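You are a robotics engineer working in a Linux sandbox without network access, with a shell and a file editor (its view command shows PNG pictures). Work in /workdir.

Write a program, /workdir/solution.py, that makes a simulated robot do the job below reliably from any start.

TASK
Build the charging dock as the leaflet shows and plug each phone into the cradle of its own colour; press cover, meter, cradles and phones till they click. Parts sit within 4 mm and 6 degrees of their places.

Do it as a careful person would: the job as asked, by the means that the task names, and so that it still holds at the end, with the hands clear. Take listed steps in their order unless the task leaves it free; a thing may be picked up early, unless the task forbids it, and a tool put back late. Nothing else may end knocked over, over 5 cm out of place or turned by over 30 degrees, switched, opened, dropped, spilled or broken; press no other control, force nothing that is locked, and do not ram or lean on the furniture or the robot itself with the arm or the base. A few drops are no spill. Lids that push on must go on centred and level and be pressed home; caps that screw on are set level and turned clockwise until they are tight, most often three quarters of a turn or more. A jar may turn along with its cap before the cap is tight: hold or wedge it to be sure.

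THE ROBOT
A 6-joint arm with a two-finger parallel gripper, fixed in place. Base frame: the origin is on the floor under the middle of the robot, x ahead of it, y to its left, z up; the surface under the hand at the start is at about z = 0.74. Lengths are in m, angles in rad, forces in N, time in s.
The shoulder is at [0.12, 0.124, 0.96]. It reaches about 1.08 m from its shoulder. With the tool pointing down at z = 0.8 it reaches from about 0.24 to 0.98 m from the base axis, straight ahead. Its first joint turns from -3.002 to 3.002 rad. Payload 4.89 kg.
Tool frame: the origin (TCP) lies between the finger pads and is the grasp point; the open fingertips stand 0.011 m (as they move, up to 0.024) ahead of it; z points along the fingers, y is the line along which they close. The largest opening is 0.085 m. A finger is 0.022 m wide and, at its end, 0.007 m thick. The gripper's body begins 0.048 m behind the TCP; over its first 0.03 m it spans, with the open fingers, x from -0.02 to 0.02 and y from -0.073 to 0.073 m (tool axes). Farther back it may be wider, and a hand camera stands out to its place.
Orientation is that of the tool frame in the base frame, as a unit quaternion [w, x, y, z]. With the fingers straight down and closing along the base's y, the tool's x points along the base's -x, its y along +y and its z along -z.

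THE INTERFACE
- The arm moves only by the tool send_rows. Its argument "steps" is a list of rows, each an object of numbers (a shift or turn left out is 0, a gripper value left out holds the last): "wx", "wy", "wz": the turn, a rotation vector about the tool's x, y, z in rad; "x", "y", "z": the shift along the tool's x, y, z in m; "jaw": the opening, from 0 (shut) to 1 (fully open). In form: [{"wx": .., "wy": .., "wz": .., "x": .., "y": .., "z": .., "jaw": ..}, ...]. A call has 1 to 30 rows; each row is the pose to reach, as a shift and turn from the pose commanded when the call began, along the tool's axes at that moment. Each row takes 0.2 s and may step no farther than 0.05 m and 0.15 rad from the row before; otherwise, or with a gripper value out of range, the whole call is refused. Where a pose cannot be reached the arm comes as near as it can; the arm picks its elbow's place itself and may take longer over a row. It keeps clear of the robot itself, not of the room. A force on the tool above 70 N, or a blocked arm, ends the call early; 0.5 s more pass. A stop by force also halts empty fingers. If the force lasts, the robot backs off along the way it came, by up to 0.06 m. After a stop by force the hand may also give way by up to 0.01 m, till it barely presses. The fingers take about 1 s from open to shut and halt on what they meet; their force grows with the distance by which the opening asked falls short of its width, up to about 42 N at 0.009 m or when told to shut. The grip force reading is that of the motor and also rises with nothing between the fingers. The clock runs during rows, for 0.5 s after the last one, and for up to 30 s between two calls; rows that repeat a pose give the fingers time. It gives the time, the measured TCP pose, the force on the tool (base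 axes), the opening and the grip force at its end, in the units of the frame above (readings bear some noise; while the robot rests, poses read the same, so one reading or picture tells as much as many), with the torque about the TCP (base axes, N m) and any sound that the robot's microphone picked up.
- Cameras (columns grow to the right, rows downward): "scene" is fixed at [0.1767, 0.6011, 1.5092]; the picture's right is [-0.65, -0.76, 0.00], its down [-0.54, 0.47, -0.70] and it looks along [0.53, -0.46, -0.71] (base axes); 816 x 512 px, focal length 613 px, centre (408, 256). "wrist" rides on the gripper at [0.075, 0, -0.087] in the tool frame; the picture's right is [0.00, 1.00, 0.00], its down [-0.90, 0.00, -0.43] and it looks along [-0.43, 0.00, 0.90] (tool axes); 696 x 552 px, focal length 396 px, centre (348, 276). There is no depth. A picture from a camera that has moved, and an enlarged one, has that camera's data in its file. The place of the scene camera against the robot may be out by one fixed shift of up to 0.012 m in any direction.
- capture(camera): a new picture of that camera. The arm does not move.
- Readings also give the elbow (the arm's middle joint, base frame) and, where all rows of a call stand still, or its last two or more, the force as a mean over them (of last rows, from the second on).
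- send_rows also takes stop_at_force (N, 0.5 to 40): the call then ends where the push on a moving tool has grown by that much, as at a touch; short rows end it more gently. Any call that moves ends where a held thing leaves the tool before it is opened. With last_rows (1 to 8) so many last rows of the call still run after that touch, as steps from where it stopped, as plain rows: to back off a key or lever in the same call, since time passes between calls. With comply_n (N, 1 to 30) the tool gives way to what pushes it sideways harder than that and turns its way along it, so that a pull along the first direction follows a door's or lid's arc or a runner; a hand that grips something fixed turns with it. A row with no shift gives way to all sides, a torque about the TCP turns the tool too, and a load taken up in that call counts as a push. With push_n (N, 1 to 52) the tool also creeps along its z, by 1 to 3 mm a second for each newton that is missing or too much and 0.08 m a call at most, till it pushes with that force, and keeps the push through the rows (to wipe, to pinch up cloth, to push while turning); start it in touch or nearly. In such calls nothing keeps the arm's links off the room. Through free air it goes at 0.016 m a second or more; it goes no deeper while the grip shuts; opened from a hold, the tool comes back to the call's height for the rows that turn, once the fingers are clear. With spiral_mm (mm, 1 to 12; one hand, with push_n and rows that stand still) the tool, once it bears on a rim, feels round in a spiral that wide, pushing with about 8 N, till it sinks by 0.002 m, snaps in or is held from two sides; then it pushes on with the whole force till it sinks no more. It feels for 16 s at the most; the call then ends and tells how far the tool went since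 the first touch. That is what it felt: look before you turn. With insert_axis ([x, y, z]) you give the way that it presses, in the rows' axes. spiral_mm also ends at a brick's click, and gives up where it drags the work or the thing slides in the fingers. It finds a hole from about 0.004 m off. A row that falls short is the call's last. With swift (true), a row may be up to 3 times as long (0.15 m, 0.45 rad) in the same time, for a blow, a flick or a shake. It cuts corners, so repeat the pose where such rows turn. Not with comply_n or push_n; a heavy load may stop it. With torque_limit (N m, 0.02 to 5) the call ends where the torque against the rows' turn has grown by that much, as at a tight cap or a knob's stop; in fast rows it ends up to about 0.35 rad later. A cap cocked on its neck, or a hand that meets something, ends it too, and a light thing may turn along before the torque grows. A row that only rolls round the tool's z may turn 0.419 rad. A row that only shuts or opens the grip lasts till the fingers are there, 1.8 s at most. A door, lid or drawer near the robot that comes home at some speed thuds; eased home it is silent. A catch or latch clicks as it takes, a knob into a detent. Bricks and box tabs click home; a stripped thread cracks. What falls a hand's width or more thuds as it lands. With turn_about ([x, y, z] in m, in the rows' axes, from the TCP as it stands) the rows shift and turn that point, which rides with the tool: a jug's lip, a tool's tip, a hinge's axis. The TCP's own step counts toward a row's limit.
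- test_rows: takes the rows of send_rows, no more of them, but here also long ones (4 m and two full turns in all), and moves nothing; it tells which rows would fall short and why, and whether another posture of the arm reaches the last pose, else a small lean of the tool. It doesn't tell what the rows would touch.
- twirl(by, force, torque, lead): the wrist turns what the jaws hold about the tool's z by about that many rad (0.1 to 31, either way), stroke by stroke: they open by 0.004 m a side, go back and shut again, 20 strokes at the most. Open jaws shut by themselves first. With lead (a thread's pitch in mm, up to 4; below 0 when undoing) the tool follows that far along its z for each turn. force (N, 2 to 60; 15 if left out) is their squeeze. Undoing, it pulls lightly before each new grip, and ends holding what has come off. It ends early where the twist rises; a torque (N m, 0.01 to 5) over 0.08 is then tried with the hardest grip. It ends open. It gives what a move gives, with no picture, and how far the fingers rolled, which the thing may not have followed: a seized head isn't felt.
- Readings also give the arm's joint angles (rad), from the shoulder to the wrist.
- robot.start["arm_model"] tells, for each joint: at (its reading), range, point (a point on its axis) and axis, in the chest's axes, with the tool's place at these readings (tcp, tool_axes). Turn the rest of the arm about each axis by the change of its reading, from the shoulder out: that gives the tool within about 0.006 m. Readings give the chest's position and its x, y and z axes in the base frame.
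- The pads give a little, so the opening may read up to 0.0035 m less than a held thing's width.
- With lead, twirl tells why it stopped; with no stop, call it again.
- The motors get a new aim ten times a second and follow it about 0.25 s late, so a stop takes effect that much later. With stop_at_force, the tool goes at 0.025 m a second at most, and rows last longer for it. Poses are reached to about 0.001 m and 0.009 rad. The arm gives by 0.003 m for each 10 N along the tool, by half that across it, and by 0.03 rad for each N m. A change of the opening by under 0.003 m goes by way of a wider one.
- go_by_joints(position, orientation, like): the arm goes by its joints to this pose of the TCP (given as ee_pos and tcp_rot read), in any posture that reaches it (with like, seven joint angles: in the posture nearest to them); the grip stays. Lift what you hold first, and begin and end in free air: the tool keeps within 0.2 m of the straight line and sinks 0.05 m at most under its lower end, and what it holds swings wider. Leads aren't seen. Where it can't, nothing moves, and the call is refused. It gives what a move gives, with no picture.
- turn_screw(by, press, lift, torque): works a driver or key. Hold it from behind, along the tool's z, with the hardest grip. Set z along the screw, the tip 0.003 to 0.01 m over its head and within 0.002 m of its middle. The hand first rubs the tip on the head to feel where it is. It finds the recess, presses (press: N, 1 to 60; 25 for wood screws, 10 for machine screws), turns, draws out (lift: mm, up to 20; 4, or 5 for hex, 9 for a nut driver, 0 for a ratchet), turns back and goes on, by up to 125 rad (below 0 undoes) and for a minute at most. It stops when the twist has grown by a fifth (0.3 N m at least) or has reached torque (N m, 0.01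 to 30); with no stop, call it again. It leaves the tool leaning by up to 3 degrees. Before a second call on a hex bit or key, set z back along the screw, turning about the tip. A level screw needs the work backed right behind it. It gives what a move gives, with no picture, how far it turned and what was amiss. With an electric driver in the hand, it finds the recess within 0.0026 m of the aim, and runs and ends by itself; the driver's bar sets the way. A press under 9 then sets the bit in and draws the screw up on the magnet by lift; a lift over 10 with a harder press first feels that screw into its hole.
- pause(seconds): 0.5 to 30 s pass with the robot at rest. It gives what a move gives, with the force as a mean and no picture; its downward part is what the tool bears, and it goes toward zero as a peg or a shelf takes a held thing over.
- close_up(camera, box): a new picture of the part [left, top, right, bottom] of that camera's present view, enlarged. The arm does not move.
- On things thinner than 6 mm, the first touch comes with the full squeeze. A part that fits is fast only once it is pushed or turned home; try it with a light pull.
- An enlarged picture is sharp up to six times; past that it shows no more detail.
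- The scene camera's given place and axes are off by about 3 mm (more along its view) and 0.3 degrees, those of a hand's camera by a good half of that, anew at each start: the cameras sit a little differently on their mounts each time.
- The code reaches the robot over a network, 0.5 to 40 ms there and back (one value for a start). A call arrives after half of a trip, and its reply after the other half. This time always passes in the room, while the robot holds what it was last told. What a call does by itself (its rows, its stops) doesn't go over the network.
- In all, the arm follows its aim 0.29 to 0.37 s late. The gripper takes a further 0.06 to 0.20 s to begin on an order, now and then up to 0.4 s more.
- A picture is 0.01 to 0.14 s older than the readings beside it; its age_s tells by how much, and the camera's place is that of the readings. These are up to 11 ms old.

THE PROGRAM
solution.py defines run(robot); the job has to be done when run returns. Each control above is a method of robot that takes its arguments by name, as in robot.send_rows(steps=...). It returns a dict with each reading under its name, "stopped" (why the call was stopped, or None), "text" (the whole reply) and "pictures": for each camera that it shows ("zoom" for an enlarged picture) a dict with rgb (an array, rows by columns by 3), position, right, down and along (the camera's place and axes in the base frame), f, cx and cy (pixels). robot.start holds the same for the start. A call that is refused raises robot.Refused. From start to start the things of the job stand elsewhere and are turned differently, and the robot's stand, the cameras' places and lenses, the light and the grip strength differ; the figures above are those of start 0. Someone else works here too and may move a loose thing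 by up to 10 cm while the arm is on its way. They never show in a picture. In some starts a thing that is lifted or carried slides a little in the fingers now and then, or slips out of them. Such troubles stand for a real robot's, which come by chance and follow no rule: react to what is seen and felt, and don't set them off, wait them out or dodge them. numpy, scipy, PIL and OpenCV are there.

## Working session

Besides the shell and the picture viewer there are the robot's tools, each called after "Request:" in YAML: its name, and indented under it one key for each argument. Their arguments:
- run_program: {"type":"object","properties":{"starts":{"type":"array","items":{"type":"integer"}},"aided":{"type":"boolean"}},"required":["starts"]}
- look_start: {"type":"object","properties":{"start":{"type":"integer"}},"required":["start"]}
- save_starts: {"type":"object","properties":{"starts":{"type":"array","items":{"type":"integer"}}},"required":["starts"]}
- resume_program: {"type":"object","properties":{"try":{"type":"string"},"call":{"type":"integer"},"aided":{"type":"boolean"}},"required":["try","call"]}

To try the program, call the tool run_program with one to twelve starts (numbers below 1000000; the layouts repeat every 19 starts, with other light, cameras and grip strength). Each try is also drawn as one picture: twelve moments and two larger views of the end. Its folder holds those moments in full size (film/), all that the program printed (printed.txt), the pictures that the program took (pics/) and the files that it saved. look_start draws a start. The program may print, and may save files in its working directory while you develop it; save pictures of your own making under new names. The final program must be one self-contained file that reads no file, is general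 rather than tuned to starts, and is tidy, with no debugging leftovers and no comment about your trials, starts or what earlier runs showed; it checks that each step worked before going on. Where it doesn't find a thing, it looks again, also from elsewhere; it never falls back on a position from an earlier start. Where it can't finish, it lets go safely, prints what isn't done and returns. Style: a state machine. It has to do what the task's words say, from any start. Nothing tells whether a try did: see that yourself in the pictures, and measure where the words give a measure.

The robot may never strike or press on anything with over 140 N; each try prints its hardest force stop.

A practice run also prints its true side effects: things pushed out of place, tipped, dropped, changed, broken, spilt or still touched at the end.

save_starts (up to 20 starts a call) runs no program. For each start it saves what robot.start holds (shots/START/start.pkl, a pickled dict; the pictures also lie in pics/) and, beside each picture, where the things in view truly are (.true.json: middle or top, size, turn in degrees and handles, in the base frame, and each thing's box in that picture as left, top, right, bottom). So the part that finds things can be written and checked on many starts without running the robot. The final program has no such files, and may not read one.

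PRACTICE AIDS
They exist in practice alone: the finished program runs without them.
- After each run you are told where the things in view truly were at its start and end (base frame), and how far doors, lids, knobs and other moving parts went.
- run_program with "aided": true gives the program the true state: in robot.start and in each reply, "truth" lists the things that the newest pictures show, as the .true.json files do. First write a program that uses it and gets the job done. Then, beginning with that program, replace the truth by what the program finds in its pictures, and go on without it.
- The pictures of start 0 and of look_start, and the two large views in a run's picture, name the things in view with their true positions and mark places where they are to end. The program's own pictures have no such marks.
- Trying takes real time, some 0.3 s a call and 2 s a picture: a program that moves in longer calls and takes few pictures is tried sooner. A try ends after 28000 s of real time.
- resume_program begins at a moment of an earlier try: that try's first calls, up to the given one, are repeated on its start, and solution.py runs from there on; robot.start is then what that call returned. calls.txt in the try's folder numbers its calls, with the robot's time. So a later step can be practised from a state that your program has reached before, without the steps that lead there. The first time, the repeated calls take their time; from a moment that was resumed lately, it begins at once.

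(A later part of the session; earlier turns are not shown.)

```bash
cd /workdir/dev; wc -l src/*.py; cat src/10_geometry.py src/20_shapes.py
```

```text
  114 src/10_geometry.py
  254 src/20_shapes.py
  307 src/30_vision.py
  159 src/40_arm.py
  352 src/50_bench.py
  413 src/60_job.py
 1599 total
"""Builds the charging dock and plugs in the phones.

Every part is found with the wrist camera, gripped, measured again in the hand,
lined up over its seat, felt in and pressed home.  Lengths are in metres.
"""
import itertools
import math
from collections import Counter
from dataclasses import dataclass, field, replace
from enum import Enum, auto
from functools import cached_property, lru_cache, partial

import cv2
import numpy as np
from scipy.ndimage import gaussian_filter1d, uniform_filter1d
from scipy.optimize import linear_sum_assignment
from scipy.spatial.transform import Rotation

MM = 1e-3
DEG = math.pi / 180
UP = np.array([0.0, 0.0, 1.0])
HALF_TURN = np.diag([-1.0, -1.0, 1.0, 1.0])


# ---------------------------------------------------------------- geometry

def pose(shift=(0, 0, 0), turn=(0, 0, 0)):
    """A 4x4 pose from a shift and a rotation vector."""
    T = np.eye(4)
    T[:3, :3] = cv2.Rodrigues(np.array(turn, float))[0]
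    T[:3, 3] = shift
    return T


def upright(x, y, z, yaw):
    return pose((x, y, z), (0, 0, yaw))


def inverse(T):
    out = np.eye(4)
    out[:3, :3] = T[:3, :3].T
    out[:3, 3] = -T[:3, :3].T @ T[:3, 3]
    return out


def apply(T, points):
    return np.asarray(points, float) @ T[:3, :3].T + T[:3, 3]


def shifted(T, shift):
    """The pose moved along the base axes."""
    out = T.copy()
    out[:3, 3] += shift
    return out


def jostled(frames, spread, rng):
    """The poses, each moved at random: spread gives three shifts and three turns in its own axes."""
    draws = rng.normal(size=(len(frames), 6)) * spread
    moves = np.tile(np.eye(4), (len(frames), 1, 1))
    moves[:, :3, 3], moves[:, :3, :3] = draws[:, :3], Rotation.from_rotvec(draws[:, 3:]).as_matrix()
    return frames @ moves


def rotvec(T):
    return Rotation.from_matrix(T[:3, :3]).as_rotvec()


def twist(T):
    return np.concatenate([T[:3, 3], rotvec(T)])


def yaw_of(T):
    return math.atan2(T[1, 0], T[0, 0])


def wrap(angle):
    return (angle + math.pi) % (2 * math.pi) - math.pi


def unit(v):
    return v / np.linalg.norm(v, axis=-1, keepdims=True)


class Box:
    """An oriented box, given by a frame and two opposite corners in it."""

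    def __init__(self, frame, low, high):
        low, high = np.array(low, float), np.array(high, float)
        self.frame = frame @ pose((low + high) / 2)
        self.back = inverse(self.frame)
        self.half = np.abs(high - low) / 2

    def local(self, points):
        """The points in the box's axes, one row for each axis."""
        return self.back[:3, :3] @ np.reshape(points, (-1, 3)).T + self.back[:3, 3:]

    def distance(self, points):
        beyond = np.abs(self.local(points)) - self.half[:, None]
        return np.linalg.norm(np.maximum(beyond, 0), axis=0) + np.minimum(beyond.max(0), 0)

    def hides(self, eye, points):
        """Which of the points lie behind the box as seen from the eye."""
        start = self.local(eye)
        ray = self.local(points) - start + 1e-12
        a, b = (-self.half[:, None] - start) / ray, (self.half[:, None] - start) / ray
        enter, leave = np.minimum(a, b).max(0), np.maximum(a, b).min(0)
        return ((enter < leave) & (enter < 0.995) & (leave > 0)).reshape(points.shape[:-1])

    def surface(self, spacing):
        axes = [np.linspace(-h, h, max(2, math.ceil(2 * h / spacing) + 1)) for h in self.half]
        grid = np.stack(np.meshgrid(*axes), -1).reshape(-1, 3)
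        return apply(self.frame, grid[(np.abs(grid) > self.half - 1e-9).any(1)])



# ---------------------------------------------------------------- the parts

@dataclass
class Edges:
    """Points on the straight edges of a thing, with the two faces that meet at each and the number of its line."""
    points: np.ndarray
    tangents: np.ndarray
    faces: np.ndarray
    line: np.ndarray

    @classmethod
    def of(cls, *groups):
        """From groups of lines, each given as its two ends (mm) and the normals of its faces."""
        rows = []
        for k, (a, b, faces) in enumerate(itertools.chain(*groups)):
            span = np.subtract(b, a)
            count = int(np.clip(np.linalg.norm(span) / 3, 3, 20))
            rows += [(point * MM, unit(span), faces, k) for point in np.linspace(a, b, count)]
        return cls(*map(np.array, zip(*rows)))

    def joined(self, other, frame):
        """These edges together with those of a thing that stands at frame."""
        turn = frame[:3, :3].T
        moved = (apply(frame, other.points), other.tangents @ turn, other.faces @ turn, other.line + self.line[-1] + 1)
        return Edges(*map(np.concatenate, zip((self.points, self.tangents, self.faces, self.line), moved)))


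def rectangle(x, y, width, length, z=0.0, trim=1.0, on_sides=False):
    """The four sides of a level rectangle (mm), on a top face or at the foot of the walls."""
    lines = []
    for sign in (1, -1):
        u, v = width / 2, length / 2
        for a, b, wall in (((x - u + trim, y + sign * v, z), (x + u - trim, y + sign * v, z), (0, sign, 0)),
                           ((x + sign * u, y - v + trim, z), (x + sign * u, y + v - trim, z), (sign, 0, 0))):
            lines.append((a, b, (wall, wall) if on_sides else (UP, UP)))
    return lines


def block(width, length, height, trim):
    return rectangle(0, 0, width, length, 0, trim) + rectangle(0, 0, width, length, -height, trim, True)


def plate(thickness, width, height, trim, inset):
    """The edges of an upright plate (mm); its rounded rim shows them a little inside its size."""
    lines = []
    for side in (1, -1):
        x, v, face = side * thickness / 2, width / 2 - inset, (side, 0, 0)
        lines.append(((x, trim - v, -inset), (x, v - trim, -inset), (face, UP)))
        lines.append(((x, trim - v, inset - height), (x, v - trim, inset - height), (face, face)))
        for end in (1, -1):
            lines.append(((x, end * v, -trim), (x, end * v, trim - height), (face, (0, end, 0))))
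    return lines


def wireframe(size):
    """All twelve edges of a block (mm), without its corners; being rounded, they show a little inside its size."""
    half, axes, lines = np.array(size) / 2, np.eye(3), []
    for k, a, b in itertools.product(range(3), (1, -1), (1, -1)):
        faces = a * axes[k - 1], b * axes[k - 2]
        lines.append((*((sum(faces) + end * axes[k]) * (half - 0.5) - UP * half for end in (-0.75, 0.75)), faces))
    return lines


class Marks:
    """Points (mm) of a thing that show a tone, or must not, while one face looks at the camera and another doesn't."""

    def __init__(self, tone, points, face=UP, averted=(0, 0, 0), wanted=True):
        self.tone, self.wanted = tone, wanted
        self.points = np.array(points, float) * MM
        self.face, self.averted = (np.broadcast_to(np.array(n, float), self.points.shape) for n in (face, averted))


def dots(xs, ys, zs=(0,)):
    return list(itertools.product(xs, ys, zs))


def walls(tone, size):
    """Marks halfway up the four walls of a block."""
    half, normals = np.array(size) / 2, np.array([(1, 0, 0), (-1, 0, 0), (0, 1, 0), (0, -1, 0)])
    rows = [((n + share * np.cross(n, UP) - UP) * half, n) for n in normals for share in (-0.4, 0.4)]
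    return Marks(tone, *zip(*rows))


def halo(tone, size, gap):
    """Marks just outside a block's silhouette, where its tone must have ended; with a gap below 0, just inside."""
    half, axes, rows = np.array(size) / 2, np.eye(3), []
    for i, j, k in itertools.permutations(range(3)):
        for a, b in itertools.product((1, -1), repeat=2):
            for share in np.linspace(-0.6, 0.6, 1 + math.ceil(size[k] / 50)):
                edge = (a * axes[i] + b * axes[j] + share * axes[k] - UP) * half
                rows.append((edge + gap * (0.5 * a * axes[i] + b * axes[j]), a * axes[i], b * axes[j]))
    return Marks(tone, *zip(*rows), wanted=gap < 0)


@dataclass
class Face:
    """A face of a thing: its frame within the thing's, and the thing's size along that frame's axes."""
    frame: np.ndarray
    size: np.ndarray

    @property
    def rest(self):
        """The thing's pose when it lies at the origin with this face up."""
        return pose(UP * self.size[2]) @ inverse(self.frame)


@dataclass(eq=False)
class Kind:
    """A kind of thing.  Its frame lies in the middle of its top face; its front is at -y."""
    size: np.ndarray
    edges: Edges
    marks: list
    tone: str = None
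    symmetric: bool = False
    grip_depth: float = 0.0
    sink: float = 0.0
    hover: float = 52 * MM
    play: float = 1.2 * MM
    clicks: bool = False
    least_merit: float = 0.6

    @property
    def height(self):
        return self.size[2]

    def box(self, frame, margin=0.0):
        u, v = self.size[:2] / 2 + margin
        return Box(frame, (-u, -v, -self.height), (u, v, margin))

    def turned(self, turn):
        """The pose of the thing turned about its middle."""
        return pose(-UP * self.height / 2, turn) @ pose(UP * self.height / 2)

    @cached_property
    def faces(self):
        """The top, the two ends, the two sides and the bottom."""
        faces = []
        for quarters in ((0, 0, 0), (1, 0, 0), (-1, 0, 0), (0, 1, 0), (0, -1, 0), (2, 0, 0)):
            turned = self.turned(np.multiply(quarters, math.pi / 2))
            size = np.abs(self.size @ turned[:3, :3])
            faces.append(Face(turned @ pose(UP * (size[2] - self.height) / 2), size))
        return faces

    @cached_property
    def all_round(self):
        """The same kind, described so that it can be told from any side."""
        on_top = (np.abs(self.edges.points[:, :2]) < self.size[:2] / 2 - 2 * MM).all(1)
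        features = Edges(*(values[on_top] for values in vars(self.edges).values()))
        return replace(self, edges=Edges.of(wireframe(self.size / MM)).joined(features, np.eye(4)),
                       marks=[halo(self.tone, self.size / MM, -2)], least_merit=0.42)


def mm(*lengths):
    return np.array(lengths) * MM


OWN = None
COLOURS = ("purple", "blue", "green", "yellow", "red")
BAY_X = [49 - 42 * i for i in range(5)]
SLOT_X = [70 - 42 * i for i in range(6)]
MODULE_X = 118
TAB_Y = -50.5

DOCK = Kind(
    mm(305, 116, 22),
    Edges.of(rectangle(0, 0, 305, 116, trim=9), rectangle(MODULE_X, 0, 41, 57),
             *[rectangle(x, 0, 22.8, 84.8) for x in BAY_X],
             *[rectangle(x, TAB_Y, 22, 9, 0.45) for x in BAY_X],
             *[rectangle(x, 0, 4.9, 70.9) for x in SLOT_X]),
    [Marks(colour, dots((x, x - 6, x + 6), [TAB_Y])) for colour, x in zip(COLOURS, BAY_X)])
MODULE = Kind(
    mm(40, 56, 28),
    Edges.of(rectangle(0, 0, 40, 56, -0.7, 4), rectangle(0, 0, 40, 56, -27.3, 4, True),
             rectangle(0, -16.1, 28.9, 9.4, 0.1)),
    [Marks("yellow", dots((0, -6, 6, -11, 11), (-16, -14, -18))),
     Marks("pale", dots((-16, -8, 0, 8, 16), (-7, 24)) + dots((-17, 17), (3, 13))),
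     Marks("yellow", dots((-18, 18), [-16]) + dots((-10, 0, 10), (-25, -8)), wanted=False)],
    tone="pale", grip_depth=13 * MM, sink=10 * MM)
COVER = Kind(
    mm(48, 64, 28),
    Edges.of(block(48, 64, 28, 6), rectangle(0, 0, 31, 45), rectangle(0, -27.2, 30, 5, 0.6)),
    [Marks("orange", dots((0, -6, 6, -12, 12), [-27.2])),
     Marks("pale", dots((-20, 20), (-18, -6, 6, 18)) + dots((-12, 0, 12), [27])),
     Marks("orange", dots((-20, 20), [-25]) + dots((-10, 0, 10), (-36, -18)), wanted=False)],
    tone="pale", grip_depth=18 * MM, sink=18 * MM, clicks=True)
METER = Kind(
    mm(30, 44, 16),
    Edges.of(rectangle(0, 0, 29.8, 43.4, -0.7, 4), rectangle(0, 0, 29.8, 43.4, -15.3, 4, True),
             rectangle(0, 6.15, 23.7, 22, 0.3)),
    [Marks("red", dots((0, -1.5, 1.5), [-12.7]) + dots([0], (-11.2, -14.2))),
     Marks("red", dots((-8, 8), (-17, -9)) + dots([0], (-21, -5)), wanted=False),
     Marks("pale", dots((-8, 0, 8), (-2, 6.3, 14.5))), walls("dark", (30, 44, 16))],
    tone="dark", grip_depth=6.5 * MM, sink=7.5 * MM, clicks=True)
CRADLE = Kind(
    mm(22, 84, 28),
    Edges.of(block(22, 84, 28, 3), rectangle(0, 0, 10, 73.6)),
    [Marks(OWN, dots((8, -8), (0, -19, 19, -38, 38))), halo(OWN, (22, 84, 28), 5)],
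    tone=OWN, symmetric=True, grip_depth=15 * MM, sink=6 * MM, clicks=True)
DIVIDER = Kind(
    mm(4, 70, 80),
    Edges.of(plate(4, 70, 80, 9, 0.3)),
    [Marks("pale", dots([0], (0, -12, 12, -24, 24), [-1]))],
    tone="pale", symmetric=True, grip_depth=26 * MM, sink=14 * MM)
PHONE = Kind(
    mm(8.4, 72, 148),
    Edges.of(plate(7.8, 72, 148, 11, 1.2)),
    [Marks(OWN, dots([0], (0, -12, 12, -24, 24), [-1])),
     Marks(OWN, dots([4], (10, 18, 26), (-12, -20, -28)), face=(1, 0, 0)),
     Marks(OWN, dots([-4], (-10, -18, -26), (-12, -20, -28)), face=(-1, 0, 0), wanted=False)],
    tone=OWN, grip_depth=30 * MM, sink=20 * MM, hover=100 * MM, play=2.5 * MM, clicks=True, least_merit=0.5)


def rack(length, width, height, slot_xs, slot_size):
    edges = Edges.of(block(length, width, height, 10), *[rectangle(x, 0, *slot_size) for x in slot_xs])
    rim = dots(np.linspace(-0.46, 0.46, 9) * length, (4 - width / 2, width / 2 - 4))
    ends = dots((5 - length / 2, length / 2 - 5), np.linspace(-0.3, 0.3, 4) * width)
    marks = [Marks("olive", rim + ends), halo("olive", (length, width, height), 5)]
    return Kind(mm(length, width, height), edges, marks, symmetric=True, least_merit=0.45)


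DIVIDER_RACK_X = [32 * (i - 2.5) for i in range(6)]
PHONE_RACK_X = [40 * (i - 2) for i in range(5)]
DIVIDER_RACK = rack(188.5, 88.4, 22, DIVIDER_RACK_X, (4.9, 70.9))
PHONE_RACK = rack(210, 94, 35, PHONE_RACK_X, (10, 73.6))


class LeaningBoard(Kind):
    """The leaflet's board.  Its frame lies over its foot, as high as its top; it leans toward +x."""
    LEAN = 30 * DEG

    @classmethod
    def spot(cls, right, up):
        """A point of the sheet (mm), counted from the middle of its lower edge."""
        return up * math.sin(cls.LEAN), -right, (up - 333) * math.cos(cls.LEAN)

    def box(self, frame, margin=0.0):
        sheet = frame @ pose((0, 0, -self.height), (0, self.LEAN, 0))
        return Box(sheet, (-margin, -0.212 - margin, 0), (0.015, 0.212 + margin, 0.335))


def leaflet():
    spot, faces = LeaningBoard.spot, (UP, UP)
    rows = [(-201, 201, 7), (-201, 201, 95), (-201, 201, 183), (79, 190, 25), (79, 190, 71)]
    columns = [(-201.5, 8, 182), (-67.2, 8, 182), (67.2, 8, 182), (201.5, 8, 182), (74, 30, 66), (195, 30, 66)]
    edges = Edges.of([(spot(a, up), spot(b, up), faces) for a, b, up in rows],
                     [(spot(right, a), spot(right, b), faces) for right, a, b in columns])
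    bars = [Marks(colour, [spot(88 + 17.5 * i, up) for up in (48, 39, 57)]) for i, colour in enumerate(COLOURS[:0:-1])]
    paper = Marks("pale", [spot(right, up) for right in (-190, -75, -60, 60, 190) for up in (16, 81)])
    return LeaningBoard(mm(167, 420, 288), edges, [*bars, paper], least_merit=0.4)


BOARD = leaflet()
```

```bash
cd /workdir/dev; cat src/30_vision.py
```

```text
# ---------------------------------------------------------------- seeing

TABLE_Z = 0.741
CAMERA_LEAN = math.atan2(75, 157)
MOUNT = pose((0.07508, 0, -0.08724), (0, -CAMERA_LEAN, 0)) @ pose(turn=(0, 0, math.pi / 2))


def fingertip(opening):
    """How far the fingertips stand ahead of the TCP: they swing on an arc."""
    return min(0.024, math.sqrt(0.05715 ** 2 - (opening / 2 - 0.0049) ** 2) - 0.0320)


def hand_boxes(tool, opening):
    """The gripper with its camera, fingers first."""
    tip, pad = fingertip(opening), opening / 2
    boxes = []
    for s in (1, -1):
        boxes += [Box(tool, (-0.011, s * pad, tip - 0.007), (0.011, s * (pad + 0.007), tip)),
                  Box(tool, (-0.011, s * pad, tip - 0.042), (0.011, s * (pad + 0.014), tip - 0.007)),
                  Box(tool, (-0.018, s * pad, tip - 0.060), (0.018, s * (pad + 0.031), tip - 0.041)),
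                  Box(tool, (-0.018, s * 0.010, tip - 0.078), (0.018, s * (0.054 + 0.45 * pad), tip - 0.060))]
    return boxes + [Box(tool, (-0.020, -0.068, -0.095), (0.020, 0.068, -0.054)),
                    Box(tool, (-0.038, -0.038, -0.200), (0.038, 0.038, -0.090)),
                    Box(tool, (-0.054, -0.019, -0.120), (-0.030, 0.019, -0.078)),
                    Box(tool, (0.060, -0.014, -0.120), (0.097, 0.014, -0.078))]


# The hues (degrees) of the coloured tones.
HUES = {"red": (-25, 15), "orange": (5, 42), "yellow": (33, 70), "olive": (50, 85),
        "green": (105, 170), "blue": (200, 242), "purple": (250, 305)}


def white_of(views):
    """The colour in which the camera shows light, neutral things."""
    pixels = np.vstack([view.rgb[::4, ::4].reshape(-1, 3) for view in views])
    most, least = pixels.max(1), pixels.min(1)
    neutral = (most - least < 0.22 * most) & (most < 250)
    white = np.median(pixels[neutral & (most >= np.median(most[neutral]))], axis=0)
    return white / white.mean() * np.percentile(most, 90)


class View:
    """A picture with the place of its camera.

    Of a held thing there may be several layers, taken over different ground; only edges that all of them have count.
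    """

    def __init__(self, picture, camera, blinds=(), white=(200, 200, 200)):
        self.rgb = picture["rgb"].astype(np.float32)
        self.layers = [self.rgb]
        self.white = white
        self.focal = picture["f"]
        self.centre = np.array([picture["cx"], picture["cy"]]) - 0.5
        self.camera = camera
        self.blinds = list(blinds)

    @property
    def eye(self):
        return self.camera[:3, 3]

    def project(self, points):
        local = apply(inverse(self.camera), points)
        return self.centre + self.focal * local[..., :2] / np.maximum(local[..., 2:], 1e-3)

    def on_plane(self, pixels, z):
        """Where the rays through the pixels meet the level plane at height z."""
        flat = (np.asarray(pixels, float) - self.centre) / self.focal
        rays = np.concatenate([flat, np.ones_like(flat[..., :1])], -1) @ self.camera[:3, :3].T
        return self.eye + rays * ((z - self.eye[2]) / np.minimum(rays[..., 2:], -1e-3))

    def shows(self, points, blinds=(), border=4):
        pixels = self.project(points)
        seen = ((pixels > border) & (pixels < np.array(self.rgb.shape[1::-1]) - border)).all(-1)
        for box in (*self.blinds, *blinds):
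            seen &= ~box.hides(self.eye, points)
        return seen

    @staticmethod
    def sample(pixels, image):
        values = cv2.remap(image, np.asarray(pixels, np.float32), None, cv2.INTER_LINEAR, None, cv2.BORDER_REPLICATE)
        return values.reshape(pixels.shape[:-1] + values.shape[2:])

    @cached_property
    def tones(self):
        """Masks of the tones.  A colour counts where it is about as strong as anywhere nearby."""
        smooth = cv2.GaussianBlur(self.rgb, (3, 3), 0.6) / np.float32(self.white)
        hue, saturation, value = cv2.split(cv2.cvtColor(smooth, cv2.COLOR_RGB2HSV))
        side = 2 * round(0.010 * self.focal / (self.eye[2] - TABLE_Z)) + 1
        window = cv2.getStructuringElement(cv2.MORPH_RECT, (side, side))
        masks = {"pale": (saturation < 0.22) & (value > 0.55), "dark": value < 0.42}
        masks["pale", "border"] = masks["pale"] & (value > 1.3 * cv2.erode(value, window))
        for name, (low, high) in HUES.items():
            chroma = saturation * value * ((hue - low) % 360 < high - low)
            masks[name] = chroma > np.maximum(0.11, 0.5 * cv2.dilate(chroma, window))
            masks[name, "border"] = masks[name] & (chroma > 2 * cv2.erode(chroma, window))
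        return {name: mask.astype(np.float32) for name, mask in masks.items()}

    def place_marks(self, marks, frames):
        """For each of the poses, the pixels of the marks and which of them are turned toward the camera."""
        local = (inverse(self.camera)[:3] @ frames).astype(np.float32)
        eye = -np.einsum("nij,ni->nj", local[:, :, :3], local[:, :, 3])
        face, averted = (eye @ n.T - (marks.points * n).sum(1) for n in (marks.face, marks.averted))
        x, y, depth = (local[:, k, :3] @ np.float32(marks.points.T) + local[:, k, 3:] for k in range(3))
        pixels = np.dstack([self.focal * x / depth + self.centre[0], self.focal * y / depth + self.centre[1]])
        return pixels, (face > 0.01) & (averted < 0.01)

    def count_marks(self, marks, colour, frames, blinds=None):
        """For each of the poses, how many of the marks look right and how many are in sight."""
        pixels, seen = self.place_marks(marks, frames)
        if blinds is not None:
            seen &= self.shows(marks.points @ frames[:, :3, :3].transpose(0, 2, 1) + frames[:, None, :3, 3], blinds)
        tone = self.sample(pixels, self.tones[marks.tone or colour])
        return ((tone if marks.wanted else 1 - tone) * seen).sum(1), seen.sum(1)

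    def prominence(self, kind, colour, frames, gap):
        """For each of the poses, how well a block of the kind's size and tone would stand out there (0 to 1)."""
        (inner, seen), (outer, _) = (self.place_marks(halo(OWN, kind.size / MM, g), frames) for g in (-gap, gap))
        inside, outside = self.sample(inner, self.rgb), self.sample(outer, self.rgb)
        step = np.linalg.norm(inside - outside, axis=2) / (inside.mean(2) + outside.mean(2) + 120)
        tone = 0.3 + 0.7 * self.sample(inner, self.tones[kind.tone or colour])
        return (seen * tone * step / (step + 0.05)).sum(1) / (seen.sum(1) + 1)

    def outline(self, edges, frame, blinds=()):
        """The visible edge points: their indices, pixels and normals in the picture."""
        sight = unit(apply(inverse(frame), self.eye) - edges.points)
        points = apply(frame, edges.points)
        facing = np.einsum("nfk,nk->nf", edges.faces, sight).max(1) > 0.03
        index = np.flatnonzero(facing & self.shows(points, blinds))
        pixels = self.project(points[index])
        along = unit(self.project(points[index] + 1e-4 * edges.tangents[index] @ frame[:3, :3].T) - pixels)
        return index, pixels, along[:, ::-1] * (-1, 1)

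    def leverage(self, points, frame, normals):
        """Pixels by which points move along their normals per twist of the thing, then of the camera."""
        to_camera = inverse(self.camera) @ frame
        local = apply(to_camera, points)
        depthwise = -(normals * local[:, :2]).sum(1) / local[:, 2]
        pull = np.column_stack([normals, depthwise]) * self.focal / local[:, 2:]
        own = pull @ to_camera[:3, :3]
        return np.hstack([own, np.cross(points, own), -pull, -np.cross(local, pull)])

    def contrast(self, pixels, normals, steps):
        """How strong an edge the picture has at the steps along each normal."""
        grid = pixels[:, None] + steps[:, None] * normals[:, None]
        along = normals[:, None, ::-1] * (1, -1)
        strengths = []
        for layer in self.layers:
            profile = sum(self.sample(grid + k * along, layer) for k in (-2, -1, 0, 1, 2)) / 5
            level = gaussian_filter1d(profile.mean(2), 4, axis=1) + 60
            strengths.append(np.linalg.norm(gaussian_filter1d(profile, 1.5, axis=1, order=1), axis=2) / level)
        return np.min(strengths, axis=0)

    def find_edges(self, pixels, normals, lines, reach):
        """For each point, the offset along its normal to the picture's edge, and that edge's strength."""
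        steps = np.arange(-reach - 3, reach + 3.1, 0.5)
        strength = self.contrast(pixels, normals, steps)
        merit = np.sqrt(strength)
        for line in np.unique(lines):
            merit[lines == line] += uniform_filter1d(merit[lines == line], 5, axis=0)
        peak = (strength >= np.roll(strength, 1, 1)) & (strength >= np.roll(strength, -1, 1)) & (abs(steps) <= reach)
        merit *= peak * np.exp(-0.5 * (steps / reach) ** 2)
        rows, best = np.arange(len(pixels)), np.clip(merit.argmax(1), 1, len(steps) - 2)
        before, top, after = (strength[rows, best + k] for k in (-1, 0, 1))
        offset = steps[best] + 0.25 * (before - after) / np.minimum(before - 2 * top + after, -1e-9)
        return offset, peak[rows, best] * top


@dataclass
class Fit:
    """A thing's pose, the share of its edge points that lie on edges, and the share that is in sight.

    Its merit (0 to 1) counts the colours too.
    """
    frame: np.ndarray
    support: float = 0.0
    seen: float = 0.0
    merit: float = 0.0
    convincing: bool = False
    mount: np.ndarray = field(default_factory=lambda: np.eye(4))


def rough_fit(views, edges, frame, slack, blinds, judge):
    """Tries many poses within the slack and keeps the one whose edges show best and which the judge likes."""
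    spread = np.random.default_rng(0).normal(size=(4000, 6)) * np.linspace(0, 1, 4000)[:, None] ** 0.25
    for share in (1, 0.5, 0.25):
        trials = spread * slack * share
        score = np.zeros(len(trials))
        for view in views:
            index, pixels, normals = view.outline(edges, frame, blinds)
            if len(index) >= 5:
                moves = view.leverage(edges.points[index], frame, normals)[:, :6] @ trials.T
                reach = min(150, 3 * moves.std() + 3)
                strength = view.contrast(pixels, normals, np.arange(-reach, reach, 0.5))
                merit = gaussian_filter1d(strength / (strength + 0.02), reach / 20, axis=1)
                at = np.clip(2 * (moves + reach) + 0.5, 0, merit.shape[1] - 1).astype(int)
                score += np.take_along_axis(merit, at, 1).sum(0)
        score *= 1 - 0.01 * ((share * spread) ** 2).sum(1)
        best = np.argsort(-score)[:300]
        frames = np.array([frame @ pose(trial[:3], trial[3:]) for trial in trials[best]])
        frame = frames[np.argmax(score[best] * (1 + judge(frames)))]
    return frame


def fit_edges(views, edges, guess, slack, blinds, judge=lambda frames: 0, mount_slack=0.0):
    """Moves a thing's pose till its edges lie on those in the pictures.

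    slack tells how far the guess is trusted (three shifts, three turns, in the thing's axes).
    With mount_slack the camera's seat on the hand is fitted as well and the views are corrected.
    """
    stiffness = 1 / np.concatenate([slack, np.full(6, mount_slack + 1e-9)]) ** 2
    fit = Fit(rough_fit(views, edges, guess, np.array(slack), blinds, judge))
    for reach in np.array([1, 0.7, 0.45, 0.3, 0.2, 0, 0]) * (2 * MM + mount_slack):
        rows, misses, weights, widths = [], [], [], []
        for view in views:
            index, pixels, normals = view.outline(edges, fit.frame, blinds)
            if len(index) >= 5:
                rows.append(view.leverage(edges.points[index], fit.frame, normals))
                width = max(2.5, reach * np.median(np.linalg.norm(rows[-1][:, :3], axis=1)))
                offset, strength = view.find_edges(pixels, normals, edges.line[index], width)
                misses.append(offset)
                weights.append(np.clip((strength - 0.004) / 0.012, 0, 1))
                widths.append(np.full(len(index), width))
        if not rows:
            return Fit(guess)
        J, miss, weight, width = np.vstack(rows), *map(np.concatenate, (misses, weights, widths))
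        drift = np.concatenate([twist(inverse(guess) @ fit.frame), twist(fit.mount)])
        step = np.zeros(12)
        for softness in (1, 0.5, 0.25, 0.2):
            w = weight / (1 + ((miss - J @ step) / (softness * width)) ** 2) ** 2 / (0.5 * width) ** 2
            step = np.linalg.solve((J.T * w) @ J + np.diag(stiffness), (J.T * w) @ miss - stiffness * drift)
        fit.frame = fit.frame @ pose(step[:3], step[3:6])
        if mount_slack:
            fit.mount = fit.mount @ pose(step[6:9], step[9:])
            for view in views:
                view.camera = view.camera @ pose(step[6:9], step[9:])
        fit.support = float(np.mean(weight * (np.abs(miss - J @ step) < 1.3)))
        fit.seen = len(miss) / len(edges.points) / len(views)
    return fit


def likeness(views, kind, colour, frames, blinds=()):
    """For each of the poses, how well the colours in the pictures match the thing's marks (0 to 1).

    Glare can blank a glossy face in some of the pictures, so those that agree count for more.
    """
    shares = []
    for marks in kind.marks:
        right, seen = np.stack([view.count_marks(marks, colour, frames, blinds) for view in views], axis=1)
        trust = 0.2 + right / np.maximum(seen, 1)
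        share = (trust * right).sum(0) / np.maximum((trust * seen).sum(0), 1e-9)
        shares.append((share * seen.sum(0) + 0.4) / (seen.sum(0) + 0.5))
    return np.sqrt(np.mean(shares, axis=0) * np.min(shares, axis=0))


def distinct(frames, merits, apart):
    """The best few of the poses that lie so far apart."""
    frames, best = frames[np.argsort(-merits)], []
    while len(frames) and len(best) < 4:
        best.append(frames[0])
        frames = frames[np.linalg.norm(frames[:, :3, 3] - frames[0, :3, 3], axis=1) > apart]
    return best


def sightings(view, kind, colour, rest, blinds):
    """The likeliest poses of a thing in one picture; rest is its pose when it stands at the origin."""
    anchor, grain = kind.marks[0].points[0], max(2.5 * MM, kind.size.max() / 70)
    height = apply(rest, anchor)[2]
    pixels = np.argwhere(view.tones[kind.marks[0].tone or colour, "border"])[:, ::-1]
    seeds = np.unique(np.round(view.on_plane(pixels, height)[:, :2] / grain), axis=0) * grain
    seeds = np.column_stack([seeds, np.full(len(seeds), height)])
    near = np.hypot(seeds[:, 0], seeds[:, 1]) < (1.25 if kind is BOARD else 1.08)
    seeds = seeds[(seeds[:, 0] > 0.2) & near & view.shows(seeds, blinds)]
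    frames, merits = [], []
    for yaw in np.arange(0, math.pi if kind.symmetric else 2 * math.pi, 2 * grain / kind.size.max()):
        turned = upright(0, 0, 0, yaw) @ rest
        tried = np.tile(turned, (len(seeds), 1, 1))
        tried[:, :3, 3] += seeds - apply(turned, anchor)
        merit = np.ones(len(tried))
        for marks in kind.marks:
            if len(tried):
                right, seen = view.count_marks(marks, colour, tried)
                share = (right + 0.25) / (seen + 0.5)
                tried, merit = tried[share > 0.55], (merit * share)[share > 0.55]
        frames.append(tried)
        merits.append(merit)
    return distinct(np.concatenate(frames), np.concatenate(merits), kind.size[:2].min() / 3)


def tumbles(views, kind, colour, spot, levels, boxes):
    """The likeliest poses of a part that fell near a spot and lies any way round, outside the boxes."""
    def merits_of(frames, gap):
        middles = frames[:, :3, 3] - frames[:, :3, 2] * kind.height / 2
        free = np.min([box.distance(middles) for box in boxes], axis=0) > kind.size.min() / 4
        return free * sum(view.prominence(kind, colour, frames, gap) for view in views)

    rng, frames = np.random.default_rng(0), []
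    for level, face in itertools.product(levels, kind.faces[:2] + kind.faces[3:4]):
        tried = jostled(np.tile(pose((*spot[:2], level)), (30000, 1, 1)), (0.06, 0.06, 0, 0, 0, 10), rng) @ face.rest
        frames.append(tried[np.argsort(-merits_of(tried, 4))[:30]])
    frames = np.concatenate(frames)
    for gap in (4, 4, 3, 3, 2, 2, 1.5, 1.5):
        brood = jostled(np.repeat(frames, 60, 0), np.repeat((0.5 * MM, 0.02), 3) * gap, rng)
        brood[::60] = frames
        merits = merits_of(brood, gap).reshape(-1, 60)
        frames = brood[60 * np.arange(len(frames)) + merits.argmax(1)]
    return distinct(frames, merits.max(1), 8 * MM)
```

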